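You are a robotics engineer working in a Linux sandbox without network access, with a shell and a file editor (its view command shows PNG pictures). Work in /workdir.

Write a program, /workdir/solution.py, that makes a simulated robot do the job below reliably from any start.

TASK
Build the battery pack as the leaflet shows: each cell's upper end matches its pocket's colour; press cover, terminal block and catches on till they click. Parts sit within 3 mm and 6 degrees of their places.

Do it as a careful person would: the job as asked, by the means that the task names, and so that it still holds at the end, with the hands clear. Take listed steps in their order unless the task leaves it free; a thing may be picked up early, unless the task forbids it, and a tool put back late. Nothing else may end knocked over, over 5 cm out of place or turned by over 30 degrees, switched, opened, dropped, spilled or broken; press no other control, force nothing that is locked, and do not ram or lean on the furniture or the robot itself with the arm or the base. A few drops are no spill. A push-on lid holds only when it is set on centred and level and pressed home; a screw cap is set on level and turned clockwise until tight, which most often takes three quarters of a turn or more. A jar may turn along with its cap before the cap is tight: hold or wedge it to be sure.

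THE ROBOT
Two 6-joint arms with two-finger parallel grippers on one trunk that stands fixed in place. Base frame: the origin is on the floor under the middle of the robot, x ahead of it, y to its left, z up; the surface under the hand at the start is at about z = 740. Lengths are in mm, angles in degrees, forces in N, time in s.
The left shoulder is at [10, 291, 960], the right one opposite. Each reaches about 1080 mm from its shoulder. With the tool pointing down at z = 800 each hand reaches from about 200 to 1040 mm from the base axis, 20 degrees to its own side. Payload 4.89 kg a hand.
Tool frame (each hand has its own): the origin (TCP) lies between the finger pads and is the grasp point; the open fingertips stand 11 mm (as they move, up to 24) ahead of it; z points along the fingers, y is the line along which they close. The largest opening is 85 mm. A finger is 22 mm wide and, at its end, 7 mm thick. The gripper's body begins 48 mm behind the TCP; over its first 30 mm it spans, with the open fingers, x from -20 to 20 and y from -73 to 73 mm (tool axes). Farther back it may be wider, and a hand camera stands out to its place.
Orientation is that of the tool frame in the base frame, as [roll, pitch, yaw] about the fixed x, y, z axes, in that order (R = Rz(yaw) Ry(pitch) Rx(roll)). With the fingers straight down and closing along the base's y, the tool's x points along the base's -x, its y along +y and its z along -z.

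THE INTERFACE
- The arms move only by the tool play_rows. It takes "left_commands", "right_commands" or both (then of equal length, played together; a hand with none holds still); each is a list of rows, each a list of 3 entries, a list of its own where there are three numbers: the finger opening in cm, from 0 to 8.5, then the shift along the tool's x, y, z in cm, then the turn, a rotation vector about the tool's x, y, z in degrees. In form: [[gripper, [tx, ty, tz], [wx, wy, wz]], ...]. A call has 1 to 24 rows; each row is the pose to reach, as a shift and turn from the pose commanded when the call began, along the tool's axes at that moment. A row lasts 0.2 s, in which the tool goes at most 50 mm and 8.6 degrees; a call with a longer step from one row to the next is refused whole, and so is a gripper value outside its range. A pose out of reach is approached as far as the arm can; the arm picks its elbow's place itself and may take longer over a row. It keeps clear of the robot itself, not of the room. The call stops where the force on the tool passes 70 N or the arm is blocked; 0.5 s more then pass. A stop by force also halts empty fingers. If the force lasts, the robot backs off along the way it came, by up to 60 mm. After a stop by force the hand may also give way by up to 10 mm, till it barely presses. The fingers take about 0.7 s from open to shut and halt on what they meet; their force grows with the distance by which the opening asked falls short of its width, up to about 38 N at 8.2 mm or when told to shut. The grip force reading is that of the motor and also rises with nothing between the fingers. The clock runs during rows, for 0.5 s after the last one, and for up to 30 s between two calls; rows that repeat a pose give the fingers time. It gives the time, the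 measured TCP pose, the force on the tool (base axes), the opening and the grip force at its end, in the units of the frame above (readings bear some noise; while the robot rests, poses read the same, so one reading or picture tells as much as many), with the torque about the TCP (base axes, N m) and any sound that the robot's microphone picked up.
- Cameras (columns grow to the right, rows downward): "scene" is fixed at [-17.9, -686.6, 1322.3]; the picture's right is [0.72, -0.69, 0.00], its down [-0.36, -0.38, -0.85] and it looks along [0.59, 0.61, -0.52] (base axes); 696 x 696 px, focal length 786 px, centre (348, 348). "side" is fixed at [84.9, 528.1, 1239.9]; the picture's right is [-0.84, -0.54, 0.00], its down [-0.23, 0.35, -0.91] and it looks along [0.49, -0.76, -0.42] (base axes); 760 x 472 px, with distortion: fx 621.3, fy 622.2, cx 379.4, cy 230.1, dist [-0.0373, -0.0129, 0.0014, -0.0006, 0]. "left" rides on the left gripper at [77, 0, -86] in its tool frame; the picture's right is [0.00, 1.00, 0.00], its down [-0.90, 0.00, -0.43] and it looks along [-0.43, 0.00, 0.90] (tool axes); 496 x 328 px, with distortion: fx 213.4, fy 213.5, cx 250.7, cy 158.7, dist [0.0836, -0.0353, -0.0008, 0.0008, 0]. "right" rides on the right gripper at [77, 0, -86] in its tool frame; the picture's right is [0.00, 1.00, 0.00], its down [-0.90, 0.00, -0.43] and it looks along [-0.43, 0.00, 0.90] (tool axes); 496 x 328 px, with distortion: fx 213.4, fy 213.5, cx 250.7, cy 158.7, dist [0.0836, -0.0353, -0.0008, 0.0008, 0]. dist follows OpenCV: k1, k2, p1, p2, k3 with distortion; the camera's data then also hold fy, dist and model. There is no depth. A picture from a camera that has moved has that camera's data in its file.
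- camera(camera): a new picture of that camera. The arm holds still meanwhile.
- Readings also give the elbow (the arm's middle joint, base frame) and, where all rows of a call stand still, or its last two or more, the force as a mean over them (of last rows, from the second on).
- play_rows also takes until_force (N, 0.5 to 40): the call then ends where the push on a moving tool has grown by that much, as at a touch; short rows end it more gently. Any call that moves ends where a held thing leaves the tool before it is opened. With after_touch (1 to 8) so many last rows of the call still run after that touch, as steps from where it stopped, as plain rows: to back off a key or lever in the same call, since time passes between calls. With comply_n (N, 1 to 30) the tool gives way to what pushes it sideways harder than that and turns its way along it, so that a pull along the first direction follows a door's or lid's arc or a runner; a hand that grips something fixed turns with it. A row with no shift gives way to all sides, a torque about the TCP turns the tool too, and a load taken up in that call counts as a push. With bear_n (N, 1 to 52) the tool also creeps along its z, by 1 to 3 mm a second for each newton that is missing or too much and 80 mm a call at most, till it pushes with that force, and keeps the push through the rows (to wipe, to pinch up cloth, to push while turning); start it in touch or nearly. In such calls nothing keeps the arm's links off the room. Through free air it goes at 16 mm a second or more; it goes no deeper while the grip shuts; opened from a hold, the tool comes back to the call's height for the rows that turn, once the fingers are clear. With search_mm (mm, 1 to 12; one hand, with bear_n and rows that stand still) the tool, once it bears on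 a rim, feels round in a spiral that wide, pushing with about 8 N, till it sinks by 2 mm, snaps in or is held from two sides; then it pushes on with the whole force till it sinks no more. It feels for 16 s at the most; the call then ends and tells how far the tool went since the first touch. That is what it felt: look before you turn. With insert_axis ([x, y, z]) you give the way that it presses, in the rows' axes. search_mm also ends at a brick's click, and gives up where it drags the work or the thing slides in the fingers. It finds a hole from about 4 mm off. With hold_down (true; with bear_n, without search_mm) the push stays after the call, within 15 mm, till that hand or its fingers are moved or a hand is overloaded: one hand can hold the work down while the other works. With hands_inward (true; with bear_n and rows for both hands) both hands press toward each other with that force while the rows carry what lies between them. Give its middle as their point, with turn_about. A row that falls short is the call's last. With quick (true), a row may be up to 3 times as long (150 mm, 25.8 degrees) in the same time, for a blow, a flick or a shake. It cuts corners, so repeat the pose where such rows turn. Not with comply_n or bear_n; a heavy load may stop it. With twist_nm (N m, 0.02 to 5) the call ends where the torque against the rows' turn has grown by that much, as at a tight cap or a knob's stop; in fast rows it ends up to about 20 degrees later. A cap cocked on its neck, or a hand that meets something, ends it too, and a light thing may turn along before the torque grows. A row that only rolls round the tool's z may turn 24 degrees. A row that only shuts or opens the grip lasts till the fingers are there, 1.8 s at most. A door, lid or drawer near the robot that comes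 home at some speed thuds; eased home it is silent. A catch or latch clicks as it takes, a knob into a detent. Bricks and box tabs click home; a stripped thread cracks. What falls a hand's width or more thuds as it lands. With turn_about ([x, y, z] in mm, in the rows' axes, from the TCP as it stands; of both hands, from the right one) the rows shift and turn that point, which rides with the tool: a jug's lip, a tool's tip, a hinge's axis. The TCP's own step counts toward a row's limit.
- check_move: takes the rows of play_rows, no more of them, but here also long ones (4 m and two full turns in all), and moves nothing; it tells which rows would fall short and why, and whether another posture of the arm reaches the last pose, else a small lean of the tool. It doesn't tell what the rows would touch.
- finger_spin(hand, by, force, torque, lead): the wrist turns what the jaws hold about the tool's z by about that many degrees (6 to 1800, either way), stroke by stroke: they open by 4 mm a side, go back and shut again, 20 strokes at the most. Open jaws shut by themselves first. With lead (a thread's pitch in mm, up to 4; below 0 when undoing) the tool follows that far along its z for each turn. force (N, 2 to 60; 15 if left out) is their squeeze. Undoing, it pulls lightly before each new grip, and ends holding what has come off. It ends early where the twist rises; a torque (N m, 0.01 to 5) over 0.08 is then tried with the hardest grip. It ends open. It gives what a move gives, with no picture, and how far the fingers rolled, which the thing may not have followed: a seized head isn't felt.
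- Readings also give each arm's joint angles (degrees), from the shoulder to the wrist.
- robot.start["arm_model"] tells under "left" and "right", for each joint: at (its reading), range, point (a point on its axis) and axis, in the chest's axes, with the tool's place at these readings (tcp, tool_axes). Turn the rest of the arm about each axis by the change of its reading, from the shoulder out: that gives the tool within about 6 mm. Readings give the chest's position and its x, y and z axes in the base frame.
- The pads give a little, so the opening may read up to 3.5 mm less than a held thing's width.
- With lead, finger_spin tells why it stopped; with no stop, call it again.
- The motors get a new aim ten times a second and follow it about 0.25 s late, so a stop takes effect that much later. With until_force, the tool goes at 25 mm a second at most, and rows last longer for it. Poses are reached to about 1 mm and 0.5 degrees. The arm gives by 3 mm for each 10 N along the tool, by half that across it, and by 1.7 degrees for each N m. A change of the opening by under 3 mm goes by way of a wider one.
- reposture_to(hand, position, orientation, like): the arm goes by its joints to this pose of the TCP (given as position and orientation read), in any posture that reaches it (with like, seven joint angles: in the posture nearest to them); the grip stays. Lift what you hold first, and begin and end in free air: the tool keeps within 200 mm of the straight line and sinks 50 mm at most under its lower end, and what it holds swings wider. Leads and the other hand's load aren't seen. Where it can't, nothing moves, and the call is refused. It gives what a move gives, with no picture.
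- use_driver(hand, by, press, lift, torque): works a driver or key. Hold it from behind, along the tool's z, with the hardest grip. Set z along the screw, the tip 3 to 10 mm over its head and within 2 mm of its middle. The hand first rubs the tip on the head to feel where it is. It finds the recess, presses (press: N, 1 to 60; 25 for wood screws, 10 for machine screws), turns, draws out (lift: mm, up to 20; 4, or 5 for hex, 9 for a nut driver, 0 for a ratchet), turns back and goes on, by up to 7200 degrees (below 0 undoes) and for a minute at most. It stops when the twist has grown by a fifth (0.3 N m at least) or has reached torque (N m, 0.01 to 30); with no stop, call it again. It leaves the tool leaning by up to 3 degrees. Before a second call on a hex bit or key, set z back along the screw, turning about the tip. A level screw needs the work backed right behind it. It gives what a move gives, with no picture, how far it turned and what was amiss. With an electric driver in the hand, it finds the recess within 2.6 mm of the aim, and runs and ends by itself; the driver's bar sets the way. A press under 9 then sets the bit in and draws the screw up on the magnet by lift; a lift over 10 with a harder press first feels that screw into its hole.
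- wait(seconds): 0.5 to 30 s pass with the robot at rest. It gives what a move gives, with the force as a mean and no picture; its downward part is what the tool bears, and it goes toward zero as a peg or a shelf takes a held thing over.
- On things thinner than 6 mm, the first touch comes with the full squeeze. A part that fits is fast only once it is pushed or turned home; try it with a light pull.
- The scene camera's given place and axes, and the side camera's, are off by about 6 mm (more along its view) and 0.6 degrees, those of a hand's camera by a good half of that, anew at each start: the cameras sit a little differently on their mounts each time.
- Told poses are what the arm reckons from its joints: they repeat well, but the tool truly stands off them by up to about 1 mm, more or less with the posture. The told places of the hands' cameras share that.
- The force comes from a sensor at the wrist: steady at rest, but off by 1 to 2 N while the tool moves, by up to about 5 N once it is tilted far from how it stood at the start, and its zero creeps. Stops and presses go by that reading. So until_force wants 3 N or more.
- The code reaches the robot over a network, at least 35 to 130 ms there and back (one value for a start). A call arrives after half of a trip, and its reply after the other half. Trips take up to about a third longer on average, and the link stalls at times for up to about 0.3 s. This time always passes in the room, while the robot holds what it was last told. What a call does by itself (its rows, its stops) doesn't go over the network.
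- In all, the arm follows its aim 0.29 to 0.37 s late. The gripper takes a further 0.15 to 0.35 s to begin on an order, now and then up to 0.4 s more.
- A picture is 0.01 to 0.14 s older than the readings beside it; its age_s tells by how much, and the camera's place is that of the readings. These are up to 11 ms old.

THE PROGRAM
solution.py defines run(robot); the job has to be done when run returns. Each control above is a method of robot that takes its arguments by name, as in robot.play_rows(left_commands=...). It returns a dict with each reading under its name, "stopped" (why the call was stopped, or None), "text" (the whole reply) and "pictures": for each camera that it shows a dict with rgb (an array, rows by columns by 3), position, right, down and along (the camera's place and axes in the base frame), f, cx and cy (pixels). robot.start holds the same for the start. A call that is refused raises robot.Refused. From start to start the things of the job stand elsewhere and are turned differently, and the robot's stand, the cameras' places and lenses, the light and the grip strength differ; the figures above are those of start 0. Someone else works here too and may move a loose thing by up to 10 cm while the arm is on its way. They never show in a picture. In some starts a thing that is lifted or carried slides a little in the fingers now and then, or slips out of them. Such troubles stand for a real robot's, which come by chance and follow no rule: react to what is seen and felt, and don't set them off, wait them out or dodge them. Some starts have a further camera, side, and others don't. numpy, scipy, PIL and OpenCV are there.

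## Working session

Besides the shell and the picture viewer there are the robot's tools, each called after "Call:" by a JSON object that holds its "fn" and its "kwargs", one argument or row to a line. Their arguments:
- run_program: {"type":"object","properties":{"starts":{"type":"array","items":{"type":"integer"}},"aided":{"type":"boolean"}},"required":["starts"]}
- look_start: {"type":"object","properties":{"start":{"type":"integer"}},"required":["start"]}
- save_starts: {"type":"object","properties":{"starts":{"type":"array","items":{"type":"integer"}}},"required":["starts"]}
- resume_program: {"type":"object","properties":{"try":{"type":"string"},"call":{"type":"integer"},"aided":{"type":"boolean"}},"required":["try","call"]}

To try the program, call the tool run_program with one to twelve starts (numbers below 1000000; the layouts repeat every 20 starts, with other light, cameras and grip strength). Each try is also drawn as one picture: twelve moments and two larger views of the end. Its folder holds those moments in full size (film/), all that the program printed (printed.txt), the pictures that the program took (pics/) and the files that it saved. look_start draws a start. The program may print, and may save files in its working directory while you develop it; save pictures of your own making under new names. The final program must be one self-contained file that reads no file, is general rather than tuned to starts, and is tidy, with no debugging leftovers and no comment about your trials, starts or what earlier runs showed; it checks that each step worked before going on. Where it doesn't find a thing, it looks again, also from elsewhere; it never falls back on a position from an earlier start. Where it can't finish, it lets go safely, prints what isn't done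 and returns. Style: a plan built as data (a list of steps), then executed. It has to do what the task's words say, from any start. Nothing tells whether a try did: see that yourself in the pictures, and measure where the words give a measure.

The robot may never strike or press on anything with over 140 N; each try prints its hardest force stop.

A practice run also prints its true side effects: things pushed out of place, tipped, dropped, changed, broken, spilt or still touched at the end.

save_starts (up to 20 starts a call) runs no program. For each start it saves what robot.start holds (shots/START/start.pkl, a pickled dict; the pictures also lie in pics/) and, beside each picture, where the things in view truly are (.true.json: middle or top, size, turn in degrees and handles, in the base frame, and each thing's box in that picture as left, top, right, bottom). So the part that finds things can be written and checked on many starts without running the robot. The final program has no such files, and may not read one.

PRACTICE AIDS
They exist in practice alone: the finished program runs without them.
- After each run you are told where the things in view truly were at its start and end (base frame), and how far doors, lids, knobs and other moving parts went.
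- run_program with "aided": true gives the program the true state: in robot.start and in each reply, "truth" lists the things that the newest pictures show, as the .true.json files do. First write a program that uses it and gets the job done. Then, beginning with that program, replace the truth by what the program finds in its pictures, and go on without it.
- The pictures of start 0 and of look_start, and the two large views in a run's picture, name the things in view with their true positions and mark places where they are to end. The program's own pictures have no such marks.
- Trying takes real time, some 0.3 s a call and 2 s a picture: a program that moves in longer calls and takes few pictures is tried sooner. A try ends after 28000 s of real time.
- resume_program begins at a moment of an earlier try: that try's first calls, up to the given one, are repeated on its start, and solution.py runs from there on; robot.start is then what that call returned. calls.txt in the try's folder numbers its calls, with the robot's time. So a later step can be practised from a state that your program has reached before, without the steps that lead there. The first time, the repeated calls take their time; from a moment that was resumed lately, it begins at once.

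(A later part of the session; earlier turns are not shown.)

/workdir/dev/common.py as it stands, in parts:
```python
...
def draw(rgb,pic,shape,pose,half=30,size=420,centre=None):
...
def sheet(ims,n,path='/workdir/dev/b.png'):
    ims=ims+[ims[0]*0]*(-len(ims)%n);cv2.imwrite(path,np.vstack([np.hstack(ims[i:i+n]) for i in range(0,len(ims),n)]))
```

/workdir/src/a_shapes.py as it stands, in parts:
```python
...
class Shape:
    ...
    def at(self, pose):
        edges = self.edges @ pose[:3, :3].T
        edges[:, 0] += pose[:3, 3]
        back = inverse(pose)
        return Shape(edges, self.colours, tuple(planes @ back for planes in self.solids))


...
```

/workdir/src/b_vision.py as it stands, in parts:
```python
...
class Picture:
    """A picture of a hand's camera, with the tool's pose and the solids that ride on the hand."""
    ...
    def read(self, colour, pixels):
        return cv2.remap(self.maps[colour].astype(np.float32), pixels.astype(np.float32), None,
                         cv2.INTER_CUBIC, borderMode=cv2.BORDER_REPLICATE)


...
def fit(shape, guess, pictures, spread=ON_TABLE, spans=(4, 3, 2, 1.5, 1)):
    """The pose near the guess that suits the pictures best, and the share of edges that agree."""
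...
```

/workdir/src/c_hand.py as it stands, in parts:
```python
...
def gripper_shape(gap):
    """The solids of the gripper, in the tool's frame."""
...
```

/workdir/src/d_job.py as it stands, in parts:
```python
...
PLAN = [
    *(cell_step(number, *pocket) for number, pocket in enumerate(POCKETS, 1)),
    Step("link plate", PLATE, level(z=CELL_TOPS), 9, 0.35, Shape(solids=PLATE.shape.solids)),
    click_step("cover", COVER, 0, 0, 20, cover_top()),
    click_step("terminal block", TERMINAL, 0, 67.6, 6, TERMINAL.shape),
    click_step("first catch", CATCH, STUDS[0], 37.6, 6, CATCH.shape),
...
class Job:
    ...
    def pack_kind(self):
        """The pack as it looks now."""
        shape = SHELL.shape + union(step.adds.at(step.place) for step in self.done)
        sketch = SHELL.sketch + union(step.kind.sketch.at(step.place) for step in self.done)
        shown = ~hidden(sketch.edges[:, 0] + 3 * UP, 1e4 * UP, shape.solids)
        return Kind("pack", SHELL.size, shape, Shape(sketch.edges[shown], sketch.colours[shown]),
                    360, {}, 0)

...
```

Call:
{"fn": "run_program", "kwargs": {
  "starts": [2],
  "aided": true
}}

```text
start 2: the program ran to its end; ended at 442 s after 265 calls; force stops 0; side effects: bp cover is still touched; picture: runs/005_start2/film.png
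truly, at the start (base frame, mm): battery shell middle [568.0, 79.0, 767.0], turned 9.0 degrees; battery cell middle [383.0, -93.0, 761.0], turned -10.0 degrees; battery cell middle [585.0, 218.0, 761.0], turned 76.0 degrees; battery cell middle [541.0, 154.0, 761.0], turned 114.0 degrees; battery cell middle [475.0, -29.0, 761.0], turned 117.0 degrees; battery cell middle [486.0, 209.0, 761.0], turned 71.0 degrees; battery cell middle [652.0, -6.0, 761.0], turned -10.0 degrees; battery cell middle [395.0, 57.0, 761.0], turned 91.0 degrees; battery cell middle [419.0, 5.0, 761.0], turned 96.0 degrees; battery cell middle [535.0, 239.0, 761.0], turned 112.0 degrees; battery cell middle [439.0, 124.0, 761.0], turned -2.0 degrees; link plate middle [452.0, -146.0, 747.0], turned -106.0 degrees; battery cover middle [574.0, -159.0, 777.0], turned -123.0 degrees; terminal block middle [560.0, -27.0, 747.0], turned -154.0 degrees; release catch middle [383.0, -184.0, 749.0], turned -155.0 degrees; release catch middle [456.0, -258.0, 749.0], turned -169.0 degrees
truly, at the end (base frame, mm): battery shell middle [565.0, 78.0, 767.0], turned 9.0 degrees; battery cell middle [589.0, 94.0, 765.0], turned -21.0 degrees; battery cell middle [511.0, 83.0, 765.0], turned 73.0 degrees; battery cell middle [515.0, 56.0, 765.0], turned 138.0 degrees; battery cell middle [537.0, 87.0, 765.0], turned 142.0 degrees; battery cell middle [542.0, 61.0, 765.0], turned 61.0 degrees; battery cell middle [618.0, 73.0, 765.0], turned -20.0 degrees; battery cell middle [615.0, 98.0, 765.0], turned 121.0 degrees; battery cell middle [567.0, 64.0, 765.0], turned 115.0 degrees; battery cell middle [563.0, 91.0, 765.0], turned 123.0 degrees; battery cell middle [593.0, 69.0, 765.0], turned -157.0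 degrees; link plate middle [565.0, 77.0, 794.0], turned -171.0 degrees; battery cover middle [565.0, 77.0, 867.0], turned -171.0 degrees; terminal block middle [560.0, -27.0, 747.0], turned -154.0 degrees; release catch middle [383.0, -184.0, 749.0], turned -155.0 degrees; release catch middle [456.0, -258.0, 749.0], turned -169.0 degrees
3.08e+01]
  92 down True [-0.38  0.19  1.6 ] [0.1, 0.8, 0.6]
  96 check 0.86 [0.84 0.58 0.  ]
  96 == cell 4
 105 held 0.62 [-0.18  0.26  0.  ] gap 22.0
 105 pack 0.83 [-0.22  0.18  0.  ] 8.89
 108 steered [-0.45  0.28 30.2 ]
 109 down True [ 0.05 -0.42  1.5 ] [0.7, 0.0, 0.2]
 113 check 1.0 [ 0.22 -0.35  0.  ]
 113 == cell 5
 122 held 0.5 [0.22 0.24 0.  ] gap 22.0
 122 pack 0.83 [-0.3  -0.09  0.  ] 8.83
 125 steered [ 0.15  0.08 31.1 ]
 126 down True [ 0.15 -0.12  1.4 ] [0.2, 0.1, 0.7]
 130 check 0.94 [0.62 0.3  0.  ]
 130 == cell 6
 139 held 0.75 [-0.23  0.29  0.  ] gap 22.0
 139 pack 0.85 [-0.31 -0.54  0.  ] 8.92
 142 steered [-2.00e-02  7.00e-02  3.07e+01]
 143 down False [-0.12 -0.43 14.7 ] [0.5, 0.4, -0.4]
 147 check 0.94 [0.02 0.06 0.  ]
 147 == cell 7
 156 held 0.44 [0.69 0.26 0.  ] gap 22.0
 156 pack 0.62 [-0.22  0.11  0.  ] 8.84
 160 steered [-0.11 -0.31 28.9 ]
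 161 down False [ 0.79  0.29 14.7 ] [0.0, -0.1, -0.7]
 165 check 0.89 [ 1.4  -0.38  0.  ]
 165 == cell 8
 174 held 0.62 [-0.47 -0.04 -0.  ] gap 22.0
 174 pack 0.81 [-0.62 -0.23  0.  ] 8.93
 178 steered [-0.09  0.17 29.7 ]
 179 down False [-0.19 -0.23 14.4 ] [0.5, -0.2, -0.3]
 183 check 0.97 [ 0.   -0.02  0.  ]
 183 == cell 9
 196 handover 0.9142857142857143 [ 1.   -0.55 -0.03]
 208 held 0.63 [ 0.24  0.1  -0.  ] gap 22.0
 208 pack 0.75 [-0.6 -0.1  0. ] 8.77
 212 steered [ 0.39 -0.14 29.45]
 213 down False [-0.11 -0.34 14.35] [1.1, 0.4, -0.2]
 217 check 0.97 [0.73 0.72 0.  ]
 217 == cell 10
 226 held 0.52 [-0.09  0.37  0.  ] gap 22.0
 226 pack 0.77 [0.16 0.32 0.  ] 8.5
 229 steered [ 0.18  0.26 30.3 ]
 230 down False [ 0.18  0.36 14.8 ] [0.3, -0.1, -0.6]
 234 check 0.94 [0.42 0.24 0.  ]
 234 == link plate
 243 held 0.76 [ 0.02  0.3  -0.  ] gap 14.0
 243 pack 0.87 [-0.43 -0.13  0.  ] 8.59
 251 steered [-0.47 -0.1  10.6 ]
 252 down True [ 0.23 -0.2   2.1 ] [0.7, -0.1, 0.2]
 256 check 0.58 [ 0.56 -0.28  0.  ]
 256 == cover
 265 held 0.68 [-0.68  0.28  0.  ] gap 30.0
 265 pack 0.55 [0.5  1.34 0.  ] 9.46
Traceback (most recent call last):
  File "solution.py", line 1009, in run
    try: _run(_S[0])
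         ~~~~^^^^^^^
  File "solution.py", line 970, in run
    job.perform(step)
    ~~~~~~~~~~~^^^^^^
  File "solution.py", line 962, in perform
    self.install(self.fetch(step), step)
    ~~~~~~~~~~~~^^^^^^^^^^^^^^^^^^^^^^^^
  File "solution.py", line 939, in install
    raise Setback("the pack is no longer where it was seen")
<run_path>.Setback: the pack is no longer where it was seen

 265 cpu 17
```

```bash
cd /workdir
cat >> dev/common.py <<'E'
KINDS={k.name:k for k in list(globals().values()) if isinstance(k,Kind)}
def load_run(d):
    L=pickle.load(open(d+'/log.pkl','rb'))
    for e in L:
        e['path']=f"{d}/pics/{e['n']:03d}_{e['side']}.png"
    return L
def pic_of(e,with_load=False):
    rgb=cv2.imread(e['path'])[...,::-1];sh=gripper_shape(e['gap'])
    if with_load and e['load']: sh+=KINDS[e['load'][0]].shape.at(e['load'][1])
    return rgb,Picture({**e['data'],'rgb':rgb},types.SimpleNamespace(mount=e['mount']),e['tool'],sh)
def pack_of(e):
    j=Job.__new__(Job);j.done=[PLAN[i] for i in e['done']];return j.pack_kind()
E
cat > dev/v.py <<'E'
exec(open('/workdir/dev/common.py').read())
L={e['n']:e for e in load_run('runs/005_start2')};ims=[]
for n in (122,156,243,265):
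    e=L[n];rgb,p=pic_of(e);k=KINDS[e['load'][0]]
    ims.append(draw(rgb,p,k.shape,e['tool']@e['load'][1],55 if n<200 else 130,480,(250,190) if n<200 else (250,170)))
for n in (122,156,243,265):
    e=L[n];rgb,p=pic_of(e,True);k=pack_of(e)
    ims.append(draw(rgb,p,k.shape,fit(k.shape,e['pack'],[p])[0],90,480))
sheet(ims,4)
E
python3 dev/v.py; head -12 runs/005_start2/printed.txt | cut -c1-200
```

```text
  45 parts [('cell, red', 541, 154), ('cell, red', 438, 124), ('cell, blu', 486, 209), ('cell, red', 418, 5), ('cover', 574, -158), ('cell, blu', 585, 218), ('cell, red', 651, -6), ('cell, red', 474, 
  45 == cell 1
  54 held 0.53 [ 0.38 -0.08  0.  ] gap 21.6
  54 pack 0.88 [-0.15  0.03  0.  ] 8.67
  57 steered [ 0.18 -0.48 31.2 ]
  58 down True [ 0.38 -0.08  1.4 ] [0.1, 0.4, 0.2]
  62 check 0.92 [ 1.39 -0.45  0.  ]
  62 == cell 2
  71 held 0.76 [-0.47  0.16 -0.  ] gap 22.0
  71 pack 0.86 [-0.08 -0.12  0.  ] 8.61
  74 steered [-0.    0.34 31.1 ]
  75 down True [-0.1  -0.26  1.7 ] [0.2, 0.6, 0.2][ WARN:0@0.533] global loadsave.cpp:275 findDecoder imread_('runs/005_start2/pics/156_left.png'): can't open/read file: check file path/integrity
Traceback (most recent call last):
  File "/workdir/dev/v.py", line 4, in <module>
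    e=L[n];rgb,p=pic_of(e);k=KINDS[e['load'][0]]
                 ~~~~~~^^^
  File "<string>", line 24, in pic_of
TypeError: 'NoneType' object is not subscriptable
```

View /workdir/dev/b.png

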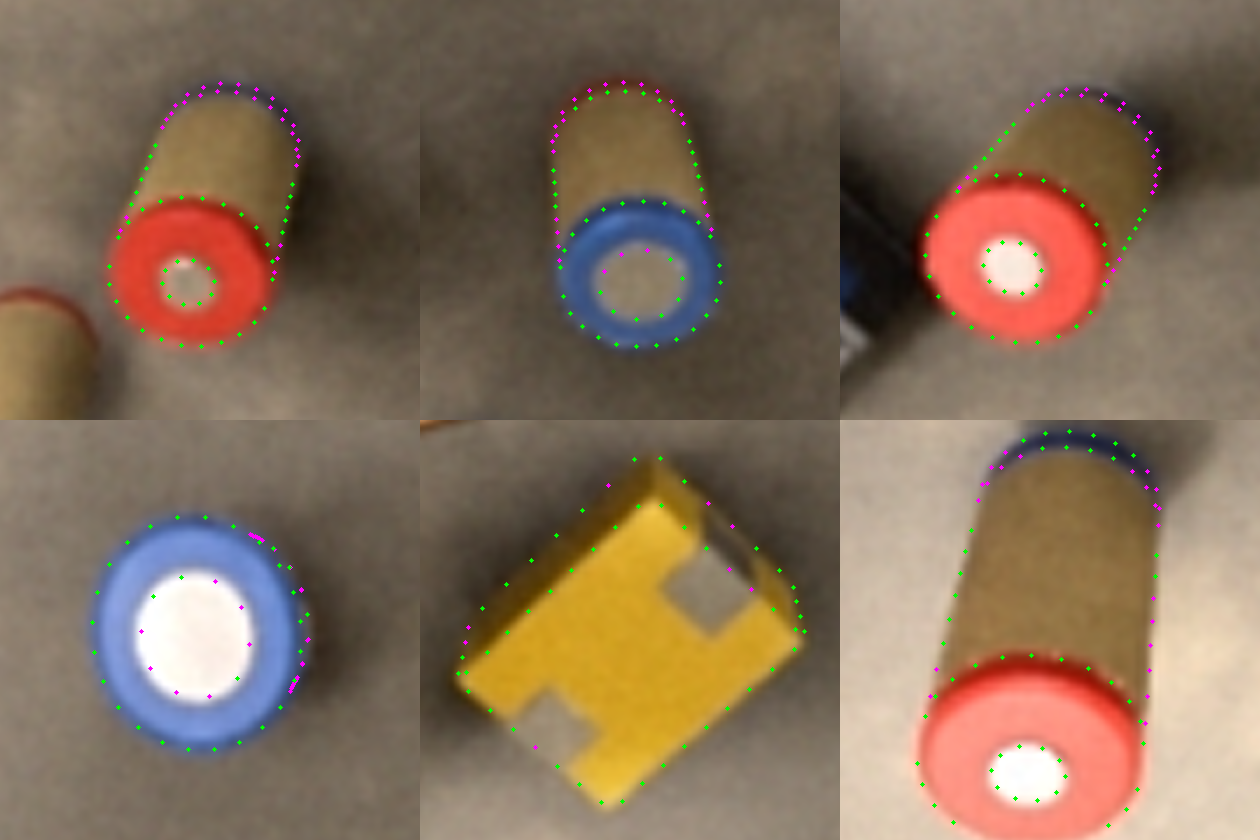

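```bash
cd /workdir && ls . src dev runs && wc -l src/* && cat build.sh && cat src/a_shapes.py
```

```text
.:
build.sh
dev
pics
runs
shots
solution.py
src
start0

dev:
a.png
b.png
ba0.py
base.py
cmd3.pkl
common.py
g_cam.pkl
g_cmd.pkl
g_meas.pkl
geo.py
ik.py
ik2.py
lib.py
m1.png
m2.png
o1
o2
o3
o4
ov.py
t_close.py
t_survey.py
tail.py
v.py

runs:
002_start0
003_start0
004_start18
004_start24
004_start46
004_start8
004_start9
005_start2

src:
a_shapes.py
b_vision.py
c_hand.py
d_job.py
  285 src/a_shapes.py
  198 src/b_vision.py
  132 src/c_hand.py
  356 src/d_job.py
  971 total
#!/bin/sh
cd /workdir; cat src/[a-z]_*.py > solution.py; [ "$1" = dev ] && cat dev/tail.py >> solution.py; python3 -c "import solution"
"""Builds the battery pack: ten cells, link plate, cover, terminal block and two catches.

The hand cameras find the parts by fitting their outlines to the edges in the pictures. PLAN lists
the leaflet's steps; each one is carried out, checked, and tried again if it did not work.
Lengths are in mm, angles in degrees, forces in N. Poses are 4 x 4 matrices.
"""
from dataclasses import dataclass, field
from itertools import product

import cv2
import numpy as np
from scipy.spatial.transform import Rotation

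TABLE = 740.0
UP = np.array([0.0, 0.0, 1.0])


# ---------------------------------------------------------------- poses

def frame(shift=(0, 0, 0), turn=(0, 0, 0)):
    """The pose with this origin and this rotation vector."""
    pose = np.eye(4)
    pose[:3, :3] = cv2.Rodrigues(np.radians(np.array(turn, float)))[0]
    pose[:3, 3] = shift
    return pose


def level(x=0.0, y=0.0, z=0.0, yaw=0.0):
    return frame((x, y, z), (0, 0, yaw))


def inverse(pose):
    return np.linalg.inv(pose)


def carry(pose, points):
    return np.asarray(points, float) @ pose[:3, :3].T + pose[:3, 3]


def turn_of(pose):
    return Rotation.from_matrix(pose[:3, :3]).as_rotvec(degrees=True)


def bearing(vector):
    return float(np.degrees(np.arctan2(vector[1], vector[0])))


def yaw_of(pose):
    return bearing(pose[:, 0])


def apart(first, second):
    """The horizontal distance between two poses."""
    return float(np.linalg.norm(first[:2, 3] - second[:2, 3]))


def unit(vectors):
    return vectors / np.maximum(np.linalg.norm(vectors, axis=-1, keepdims=True), 1e-9)


def wrap(angle, period=360.0):
    return (angle + period / 2) % period - period / 2


# ---------------------------------------------------------------- shapes

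RED, BLUE, YELLOW, GREEN, TAN, LIGHT, DARK, VIVID = range(8)


def colour_maps(rgb):
    """One map for each of the colours above: how much of it each pixel shows."""
    r, g, b = cv2.split(cv2.GaussianBlur(rgb.astype(np.float32), (0, 0), 0.7))
    light = (r + g + b) / 3
    maps = [r - g - 0.5 * np.maximum(g - b, 0),
            b - r,
            np.minimum(r, g) - b - 0.7 * np.abs(r - g),
            g - np.maximum(r, b),
            150 * (g - b) / (light + 10),
            light,
            255 - light,
            np.max([r, g, b], 0) - 0.4 * np.min([r, g, b], 0)]
    return np.maximum(maps, 0)


@dataclass
class Shape:
    """What a camera can see of a thing, and what the thing hides.

    Each row of edges holds five vectors: a point, the edge's direction, the way in which its
    colour falls off, and the normals of the two faces that meet there. Such an edge shows where
    just one of them faces the camera; with no normals it always shows.
    Each solid is convex and given by its planes.
    """
    edges: np.ndarray = field(default_factory=lambda: np.zeros((0, 5, 3)))
    colours: np.ndarray = field(default_factory=lambda: np.zeros(0, int))
    solids: tuple = ()

    def __add__(self, other):
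        return Shape(np.concatenate([self.edges, other.edges]),
                     np.concatenate([self.colours, other.colours]), self.solids + other.solids)

    def at(self, pose):
        edges = self.edges @ pose[:3, :3].T
        edges[:, 0] += pose[:3, 3]
        back = inverse(pose)
        return Shape(edges, self.colours, tuple(planes @ back for planes in self.solids))


def union(shapes):
    return sum(shapes, Shape())


def rectangle(length, width, x=0.0, y=0.0):
    signs = np.array([(1, 1, 0), (-1, 1, 0), (-1, -1, 0), (1, -1, 0)])
    return signs * (length / 2, width / 2, 0) + (x, y, 0)


def circle(diameter, x=0.0, corners=24):
    angles = np.arange(corners) * 2 * np.pi / corners
    return np.c_[np.cos(angles), np.sin(angles), 0 * angles] * diameter / 2 + (x, 0, 0)


def sides(polygon):
    """Start, end and outward normal of each side."""
    ends = np.roll(polygon, -1, 0)
    return list(zip(polygon, ends, unit(np.cross(ends - polygon, UP))))


def line(start, end, outward, colour, faces=np.zeros((2, 3)), spacing=4.0):
    count = max(1, round(np.linalg.norm(end - start) / spacing))
    edges = [[start + (end - start) * (i + 0.5) / count, unit(end - start), unit(outward), *faces]
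             for i in range(count)]
    return Shape(np.array(edges), np.full(count, colour))


def patch(polygon, z, colour, sign=1, spacing=4.0):
    """The outline of a level patch that has more (sign 1) or less (-1) of a colour."""
    return union(line(a + z * UP, b + z * UP, sign * normal, colour, spacing=spacing)
                 for a, b, normal in sides(polygon))


def band(polygon, z, colour, sign):
    """The line round a prism above (sign 1) or below (-1) which it has a colour."""
    return union(line(a + z * UP, b + z * UP, -sign * UP, colour) for a, b, _ in sides(polygon))


def rim(polygon, z, colour, sign, spacing=4.0):
    """The silhouette along the upper (sign 1) or lower (-1) end of a prism."""
    return union(line(a + z * UP, b + z * UP, n + sign * UP, colour, (n, sign * UP), spacing)
                 for a, b, n in sides(polygon))


def flanks(polygon, low, high, colour):
    """The silhouette along the upright edges of a prism."""
    walls = sides(polygon)
    return union(line(b + low * UP, b + high * UP, n + m, colour, (n, m))
                 for (_, b, n), (_, _, m) in zip(walls, walls[1:] + walls[:1]))


def solid(polygon, low, high):
    walls = [(*normal, -normal @ a) for a, _, normal in sides(polygon)]
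    return Shape(solids=(np.array(walls + [(0, 0, 1, -high), (0, 0, -1, low)]),))


def block(length, width, height, colour):
    base = rectangle(length, width)
    return (patch(base, height, colour, spacing=3) + rim(base, 0, colour, -1)
            + flanks(base, 0, height, colour) + solid(base, 0, height))


PITCH = 26.2
CELL_LENGTH = 42.3
LAID_DOWN = frame((-CELL_LENGTH / 2, 0, 11), (0, 90, 0))
TURNED_OVER = frame((0, 0, CELL_LENGTH), (180, 0, 0))
POCKETS = [(PITCH * column, PITCH / 2 * row, BLUE if (column % 2 == 0) == (row > 0) else RED)
           for row in (1, -1) for column in range(-2, 3)]
POSTS = (-1.5 * PITCH, 1.5 * PITCH)
STUDS = (-47.0, 47.0)


def cell_end(colour):
    button = circle(7.5 if colour == RED else 12.4, corners=10)
    return (rim(circle(22.2), 41.3, colour, 1) + band(circle(22.2), 38.2, colour, 1)
            + patch(button, CELL_LENGTH, colour, -1))


def cell_body():
    return flanks(circle(22), 7, 35, TAN) + solid(circle(22), 0.5, 41.8)


def cell_shape(upper):
    return cell_end(upper) + cell_body() + band(circle(22), 4.1, TAN, 1)


def lying_cell_shape():
    return (cell_end(RED) + cell_body() + cell_end(BLUE).at(TURNED_OVER)).at(LAID_DOWN)


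def cell_sketch(upper):
    return patch(circle(22, corners=16), 40, upper) + patch(circle(10, corners=4), 42, upper, -1)


def shell_shape():
    base = rectangle(133.8, 55.2)
    shape = rim(base, 0, DARK, -1, 8) + solid(base, 0, 25.5)
    for x, y, colour in POCKETS:
        for a, b, normal in sides(rectangle(16, 3.6, x, 2 * y) + 28.4 * UP):
            shape += (line(a, b, normal, VIVID) if abs(normal[1]) > 0.5
                      else line(a, b, normal, colour, spacing=1.8))
    walls = [rectangle(1.8, 14, PITCH * (i - 1.5), y) for i in range(4) for y in (-14, 14)]
    walls += [rectangle(14, 1.8, PITCH * i) for i in range(-2, 3)]
    shape += union(line(a, b, normal, LIGHT, spacing=7) for wall in walls
                   for a, b, normal in sides(wall + 25.6 * UP) if np.linalg.norm(a - b) > 5)
    return shape + union(solid(circle(6, x, 6), 25, 54) for x in POSTS)


def shell_sketch():
    return union(patch(rectangle(16, 6, x, 2 * y), 27, colour, spacing=12)
                 for x, y, colour in POCKETS)


def plate_outlines(spacing):
    strips = [rectangle(38, 8, x * sign, 13.1 * sign) for x in (39.3, -13.1) for sign in (1, -1)]
    return (patch(rectangle(124, 46), 2, GREEN, spacing=spacing)
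            + union(patch(strip, 2, GREEN, -1, 1.5 * spacing) for strip in strips)
            + patch(rectangle(26, 14), 13.6, LIGHT, spacing=0.7 * spacing))


def plate_shape():
    return (plate_outlines(6) + union(patch(circle(6.2, x, 8), 1.5, GREEN, -1) for x in POSTS)
            + solid(rectangle(124, 46), 0, 1.4) + solid(rectangle(26, 14), 0, 13.6))


def cover_studs(spacing):
    return (union(patch(rectangle(8, 16, x), 43.6, LIGHT, spacing=spacing) for x in STUDS)
            + patch(rectangle(16, 12), 73.6, LIGHT, spacing=spacing))


def cover_top():
    base = rectangle(133.8, 55.2)
    return (cover_studs(2.7) + rim(base, 37.6, DARK, 1, 10) + solid(base, 0, 37.6)
            + solid(rectangle(30, 26), 37, 67.6))


def cover_shape():
    return cover_top() + rim(rectangle(133.8, 55.2), 0, DARK, -1, 7)


def cover_sketch():
    return cover_studs(4) + patch(rectangle(134, 55), 37.6, DARK, spacing=20)


def lying_cell_sketch():
    return (patch(rectangle(6, 20, 19.5), 13, RED, spacing=5)
            + patch(rectangle(6, 20, -19.5), 13, BLUE, spacing=5)
            + patch(rectangle(34, 22), 13, TAN, spacing=10))


@dataclass(eq=False)
class Kind:
    """A sort of part, standing on the plane z = 0, and how the fingers take it."""
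    name: str
    size: tuple
    shape: Shape
    sketch: Shape  # a few level outlines, to search a wide area with
    period: float  # the least turn after which it looks the same; 0 if it is round
    grips: dict  # the width between the fingers for each yaw of the hand on the part
    tip_height: float  # of the fingertips over the part's foot


CELL_SIZE = (22, 22, CELL_LENGTH)

SHELL = Kind("shell", (134, 55, 54), shell_shape(), shell_sketch(), 360, {}, 0)
RED_CELL = Kind("cell, red end up", CELL_SIZE, cell_shape(RED), cell_sketch(RED),
                0, {0: 22}, 30)
BLUE_CELL = Kind("cell, blue end up", CELL_SIZE, cell_shape(BLUE), cell_sketch(BLUE),
                 0, {0: 22}, 30)
LYING_CELL = Kind("cell on its side", (CELL_LENGTH, 22, 22), lying_cell_shape(),
                  lying_cell_sketch(), 360, {0: 22}, 3)
PLATE = Kind("link plate", (124, 46, 13.6), plate_shape(), plate_outlines(14), 180, {0: 14}, 4)
COVER = Kind("cover", (134, 55, 73.6), cover_shape(), cover_sketch(), 180, {0: 26, 90: 30}, 41)
TERMINAL = Kind("terminal block", (28, 22, 15), block(28, 22, 15, YELLOW),
                patch(rectangle(28, 22), 13, YELLOW), 180, {0: 22, 90: 28}, 3)
CATCH = Kind("catch", (16, 26, 18), block(16, 26, 18, RED),
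             patch(rectangle(16, 26), 15, RED), 180, {0: 16, 90: 26}, 4)
```

```bash
cd /workdir && cat src/b_vision.py src/c_hand.py
```

```text
# ---------------------------------------------------------------- vision

GRID = 2.0  # mm between the places that a search tries
LEAST_CONTRAST = 5.0  # grey levels a pixel, across an edge
ON_TABLE = (20, 20, 0, 0, 0, 20)  # how far a fit may shift and turn a part, along its own axes
ANY_HEIGHT = (20, 20, 5, 0, 0, 20)


def hidden(points, eye, solids):
    """Which points have a solid between them and the eye."""
    result = np.zeros(len(points), bool)
    distance = np.linalg.norm(points - eye, axis=1)
    for planes in solids:
        here = points @ planes[:, :3].T + planes[:, 3]
        fall = here - (planes[:, :3] @ eye + planes[:, 3]) + 1e-9
        enter = np.where(fall > 0, here / fall, 0).max(1, initial=0)
        leave = np.where(fall < 0, here / fall, 1).min(1, initial=1)
        result |= (leave - enter) * distance > 1.2
    return result


class Picture:
    """A picture of a hand's camera, with the tool's pose and the solids that ride on the hand."""

    def __init__(self, data, hand, tool, load):
        self.maps = colour_maps(data["rgb"]).astype(np.float16)
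        self.focal = np.array([data["f"], data.get("fy", data["f"])])
        self.centre = np.array([data["cx"], data["cy"]]) - 0.5
        self.distortion = data.get("dist", np.zeros(5))
        self.hand, self.tool = hand, tool
        self.solids = load.at(tool).solids

    @property
    def camera(self):
        return self.tool @ self.hand.mount

    def project(self, points, camera=None):
        camera = self.camera if camera is None else camera
        local = (points - camera[:3, 3]) @ camera[:3, :3]
        x, y = np.clip(local[:, :2] / np.maximum(local[:, 2:], 1), -1.4, 1.4).T
        k1, k2, p1, p2, k3 = self.distortion
        r2 = x * x + y * y
        radial = 1 + r2 * (k1 + r2 * (k2 + r2 * k3))
        bent = np.c_[x * radial + 2 * p1 * x * y + p2 * (r2 + 2 * x * x),
                     y * radial + 2 * p2 * x * y + p1 * (r2 + 2 * y * y)]
        return bent * self.focal + self.centre

    def sees(self, points, solids=()):
        pixels = self.project(points)
        inside = ((pixels > 4) & (pixels < np.array(self.maps.shape[:0:-1]) - 5)).all(1)
        return inside & ~hidden(points, self.camera[:3, 3], self.solids + solids)

    def read(self, colour, pixels):
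        return cv2.remap(self.maps[colour].astype(np.float32), pixels.astype(np.float32), None,
                         cv2.INTER_CUBIC, borderMode=cv2.BORDER_REPLICATE)


@dataclass
class Matches:
    """The edges found in a picture for points of a shape."""
    picture: Picture
    points: np.ndarray  # in the shape's own frame
    pixels: np.ndarray
    normals: np.ndarray
    strong: np.ndarray  # which of them are edges that always show well
    expected: int  # how many such edges should have shown

    def misses(self, pose, camera=None):
        seen = self.picture.project(carry(pose, self.points), camera)
        return ((seen - self.pixels) * self.normals).sum(1)


def match(shape, pose, picture, span):
    """Looks across each visible edge of the shape, span mm either way, for that edge."""
    placed = shape.at(pose)
    sight = picture.camera[:3, 3] - placed.edges[:, 0]
    facing = np.einsum("nfk,nk->nf", placed.edges[:, 3:], sight)
    shown = np.flatnonzero(facing.prod(1) <= 0)
    shown = shown[picture.sees(placed.edges[shown, 0], placed.solids)]
    if not len(shown):
        return Matches(picture, np.zeros((0, 3)), np.zeros((0, 2)), np.zeros((0, 2)), shown > 0, 0)
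    points, along, outward = placed.edges[shown, :3].transpose(1, 0, 2)
    pixels = picture.project(points)
    normals = unit((picture.project(points + 0.1 * along) - pixels)[:, ::-1] * (1, -1))
    normals *= np.sign(((picture.project(points + 0.1 * outward) - pixels) * normals)
                       .sum(1, keepdims=True))
    reach = round(max(2.0, span * picture.focal[0] / np.linalg.norm(sight[shown], axis=1).mean()))
    steps = np.arange(-reach - 0.75, reach + 0.8, 0.25)
    profiles = np.zeros((len(shown), len(steps)))
    for colour in np.unique(shape.colours[shown]):
        rows = shape.colours[shown] == colour
        across = pixels[rows, None] + normals[rows, None] * steps[:, None]
        profiles[rows] = picture.read(colour, across)
    fall, steps = profiles[:, :-4] - profiles[:, 4:], steps[3:-3]
    middle = fall[:, 1:-1]
    peaks = middle * ((middle >= fall[:, :-2]) & (middle > fall[:, 2:]) & (middle > LEAST_CONTRAST))
    offsets = steps[(peaks * np.exp(-0.7 * (steps / reach) ** 2)).argmax(1)]
    found = peaks.any(1)
    pixels = pixels + normals * offsets[:, None]
    strong = shape.colours[shown] != TAN
    return Matches(picture, shape.edges[shown[found], 0], pixels[found], normals[found],
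                   strong[found], strong.sum())


def solve(misses, values, spread, tolerance):
    """A robust Gauss-Newton step on values, each of which lies within about its spread of zero."""
    spread = np.array(spread, float)
    free = np.flatnonzero(spread)
    errors = misses(values)
    slopes = np.array([misses(values + 0.01 * np.eye(len(values))[i]) - errors for i in free]) * 100
    prior = spread[free] ** -2.0
    step = np.zeros(len(free))
    for _ in range(10):
        weighted = slopes / (1 + ((errors + step @ slopes) / tolerance) ** 2)
        step = -np.linalg.solve(weighted @ slopes.T + np.diag(prior),
                                weighted @ errors + prior * values[free])
    return values + np.eye(len(values))[:, free] @ step


def fit(shape, guess, pictures, spread=ON_TABLE, spans=(4, 3, 2, 1.5, 1)):
    """The pose near the guess that suits the pictures best, and the share of edges that agree."""
    values = np.zeros(6)

    def misses(trial):
        return np.concatenate([m.misses(guess @ frame(trial[:3], trial[3:])) for m in matches])

    for span in spans:
        pose = guess @ frame(values[:3], values[3:])
        matches = [match(shape, pose, picture, span) for picture in pictures]
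        values = solve(misses, values, spread, max(0.7, span / 2))
    agreeing = np.concatenate([m.strong for m in matches])[np.abs(misses(values)) < 1.0].sum()
    expected = max(20, sum(m.expected for m in matches))
    return guess @ frame(values[:3], values[3:]), agreeing / expected


class Ground:
    """A square of the table as a set of pictures shows it, for searching."""

    def __init__(self, pictures, middle, reach):
        self.pictures = pictures
        ticks = np.arange(-reach, reach + GRID, GRID)
        self.places = np.stack(np.meshgrid(ticks + middle[0], ticks + middle[1], indexing="ij"), -1)
        self.size = self.places.shape[:2]
        self.fields = {}

    def views(self, colour, height):
        """For each picture: a level plane's colour, and where the picture shows that plane."""
        coarse = cv2.resize(self.places, (len(self.places) // 3,) * 2)
        points = np.c_[coarse.reshape(-1, 2), np.full(coarse[..., 0].size, TABLE + height)]
        for picture in self.pictures:
            seen = picture.sees(points) & (unit(picture.camera[:3, 3] - points)[:, 2] > 0.7)
            if seen.any():
                pixels = cv2.resize(picture.project(points).reshape(coarse.shape), self.size)
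                seen = cv2.resize(seen.reshape(coarse.shape[:2]).astype(np.float32), self.size)
                yield picture.read(colour, pixels), seen > 0.99

    def edge_field(self, colour, height):
        """The way in which the colour falls off on a level plane, up to length 1 at clear edges."""
        if (colour, height) not in self.fields:
            total, count = np.zeros((2, *self.size), np.float32), np.zeros(self.size, np.float32)
            for view, seen in self.views(colour, height):
                slope = np.array(np.gradient(cv2.GaussianBlur(view, (0, 0), 0.8), GRID))
                total -= seen * slope / np.sqrt((slope ** 2).sum(0) + 9)
                count += seen
            self.fields[colour, height] = total / np.maximum(count, 1)
        return self.fields[colour, height]

    def guesses(self, sketch, period, count):
        """The upright poses at which a sketch suits the pictures best."""
        radius = np.linalg.norm(sketch.edges[:, 0, :2], axis=1).max()
        margin, side = int(radius / GRID) + 2, len(self.places)
        keys = list(zip(sketch.colours, sketch.edges[:, 0, 2].round()))
        fields = {key: np.pad(self.edge_field(*key), [(0, 0), (margin, margin), (margin, margin)])
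                  for key in set(keys)}
        best, best_yaw = np.zeros(self.size, np.float32), np.zeros(self.size)
        for yaw in np.arange(0, period or 1, 4 if radius > 40 else 12):
            edges = sketch.at(level(yaw=yaw)).edges.astype(np.float32)
            score = np.zeros_like(best)
            corners = np.round(edges[:, 0, :2] / GRID).astype(int) + margin
            for key, (i, j), outward in zip(keys, corners, edges[:, 2]):
                window = fields[key][:, i:i + side, j:j + side]
                score += window[0] * outward[0] + window[1] * outward[1]
            best_yaw[score > best] = yaw
            best = np.maximum(best, score)
        peaks = np.argwhere((best == cv2.dilate(best, np.ones((9, 9)))) & (best > 0.2 * len(keys)))
        peaks = sorted(map(tuple, peaks), key=lambda peak: -best[peak])[:count]
        return [level(*self.places[peak], TABLE, best_yaw[peak]) for peak in peaks]

    def find(self, kind, count, spread=ON_TABLE):
        """Fitted poses of parts of this kind with their scores, the best first."""
        found = []
        for guess in self.guesses(kind.sketch, kind.period, count):
            near = [p for p in self.pictures if unit(p.camera[:3, 3] - guess[:3, 3])[2] > 0.6]
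            if near:
                found.append(fit(kind.shape, guess, near, spread))
        return sorted(found, key=lambda item: -item[1])


# ---------------------------------------------------------------- hands

DOWN = frame(turn=(0, 180, 0))  # fingers down, camera on the robot's side
ROW_SHIFT, ROW_TURN, ROWS_A_CALL = 40.0, 8.0, 20
WRIST = (0, 0, -242)  # in the tool's frame
REACH = (310, 885)  # of the wrist from the arm's first axis, with ease


class Setback(Exception):
    """Something did not work as meant; the step may be tried again."""


def tip_reach(gap):
    """How far the fingertips stand ahead of the TCP at this opening."""
    return float(np.interp(gap, (0, 25, 40, 55, 70, 85), (24.3, 24.2, 23, 20.3, 16.3, 11)))


def gripper_shape(gap):
    """The solids of the gripper, in the tool's frame."""
    shape = solid(rectangle(60, 100), -75, -48)
    for side in (1, -1):
        shape += solid(rectangle(24, 10, 0, side * (gap / 2 + 5)), -20, tip_reach(gap) + 1)
        shape += solid(rectangle(40, 36, 0, side * (gap / 2 + 15)), -48, tip_reach(gap) - 38)
    return shape


def raised(pose, by):
    return level(z=by) @ pose


def attitude(tool):
    """The tool's lean from straight down (about x and y) and its yaw."""
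    axis = np.cross(-UP, tool[:3, 2])
    lean = unit(axis) * np.degrees(np.arctan2(np.linalg.norm(axis), -tool[2, 2]))
    return np.array([*lean[:2], yaw_of(frame(turn=-lean) @ tool @ DOWN)])


def path(start, end, pace):
    """Tool poses, one for each row; the yaw never passes through a half turn."""
    first, last = attitude(start), attitude(end)
    shift = end[:3, 3] - start[:3, 3]
    turn = np.linalg.norm((last - first)[:2]) + abs(last[2] - first[2])
    count = int(max(np.linalg.norm(shift) / pace, turn / ROW_TURN)) + 1
    for share in np.arange(1, count + 1) / count:
        lean_x, lean_y, yaw = first + (last - first) * share
        yield frame(start[:3, 3] + shift * share, (lean_x, lean_y, 0)) @ level(yaw=yaw) @ DOWN


@dataclass(eq=False)
class Part:
    kind: Kind
    pose: np.ndarray  # in the base frame; in the tool's frame while it is held


class Hand:
    """One arm with its gripper and camera. Both hands share the newest readings."""

    def __init__(self, robot, side, readings):
        self.robot, self.side, self.readings = robot, side, readings
        self.base = np.array(robot.start["arm_model"][side]["point"][0][:2])
        self.outward = np.sign(self.base[1])
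        self.opening = 85.0
        self.load = None
        told = robot.start["pictures"][side]
        camera = frame(told["position"])
        axes = np.array([told["right"], told["down"], told["along"]]).T
        camera[:3, :3] = Rotation.from_matrix(axes).as_matrix()
        self.mount = inverse(self.pose) @ camera

    @property
    def pose(self):
        turn = Rotation.from_euler("xyz", self.readings[self.side + "_orientation"], degrees=True)
        return frame(self.readings[self.side + "_position"], turn.as_rotvec(degrees=True))

    @property
    def gap(self):
        return self.readings[self.side + "_finger_gap"]

    def stretch(self, tool):
        return float(np.linalg.norm(carry(tool, WRIST)[:2] - self.base))

    def strain(self, tool):
        """How awkward a pose is for this arm: up to 1 within easy reach, far more beyond it."""
        off_middle = abs(self.stretch(tool) - np.mean(REACH)) / (np.ptp(REACH) / 2)
        return off_middle ** 2 + (10 * off_middle if off_middle > 1 else 0)

    def play(self, steps, **options):
        """Plays poses given relative to the tool. Tells whether the call ran to its end."""
        rows = [[self.opening / 10, (step[:3, 3] / 10).tolist(), turn_of(step).tolist()]
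                for step in steps]
        self.readings.update(self.robot.play_rows(**{self.side + "_commands": rows}, **options))
        return not self.readings["stopped"]

    def move(self, *waypoints, pace=ROW_SHIFT, rest=0):
        """Goes through free air by way of these tool poses."""
        stops = (self.pose, *waypoints)
        poses = [pose for a, b in zip(stops, waypoints) for pose in (*path(a, b, pace), b)]
        poses = poses[:-1] + [waypoints[-1]] * rest
        for first in range(0, len(poses), ROWS_A_CALL):
            back = inverse(poses[first - 1] if first else stops[0])
            if not self.play([back @ pose for pose in poses[first:first + ROWS_A_CALL]]):
                raise Setback(f"the {self.side} arm was stopped on its way")
        miss = inverse(self.pose) @ waypoints[-1]
        if np.linalg.norm(miss[:3, 3]) > 8 or np.linalg.norm(turn_of(miss)) > 3:
            raise Setback(f"the {self.side} arm fell short of a pose")

    def feel(self, tool, force, pace=4.0):
        """Goes slowly toward a pose. Tells whether something was touched on the way."""
        back = inverse(self.pose)
        pace = max(pace, np.linalg.norm((back @ tool)[:3, 3]) / ROWS_A_CALL)
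        steps = [back @ pose for pose in path(self.pose, tool, pace)]
        return not self.play(steps, until_force=force)

    def steer(self, tool, tolerance):
        """Comes down the last bit onto a pose, until the tool is that close to it sideways."""
        for height in (3.0, 2.0, 1.5, 1.0, 0.5, 0.0):
            self.move(tool @ level(z=-height), rest=1)
            if np.linalg.norm((inverse(tool) @ self.pose)[:2, 3]) < tolerance:
                break

    def set_fingers(self, opening):
        self.opening = opening
        self.play([np.eye(4)] * 3)

    def look(self, with_load=True):
        shape = gripper_shape(self.gap)
        if self.load and with_load:
            shape += self.load.kind.shape.at(self.load.pose)
        data = self.robot.camera(camera=self.side)["pictures"][self.side]
        return Picture(data, self, self.pose, shape)
```

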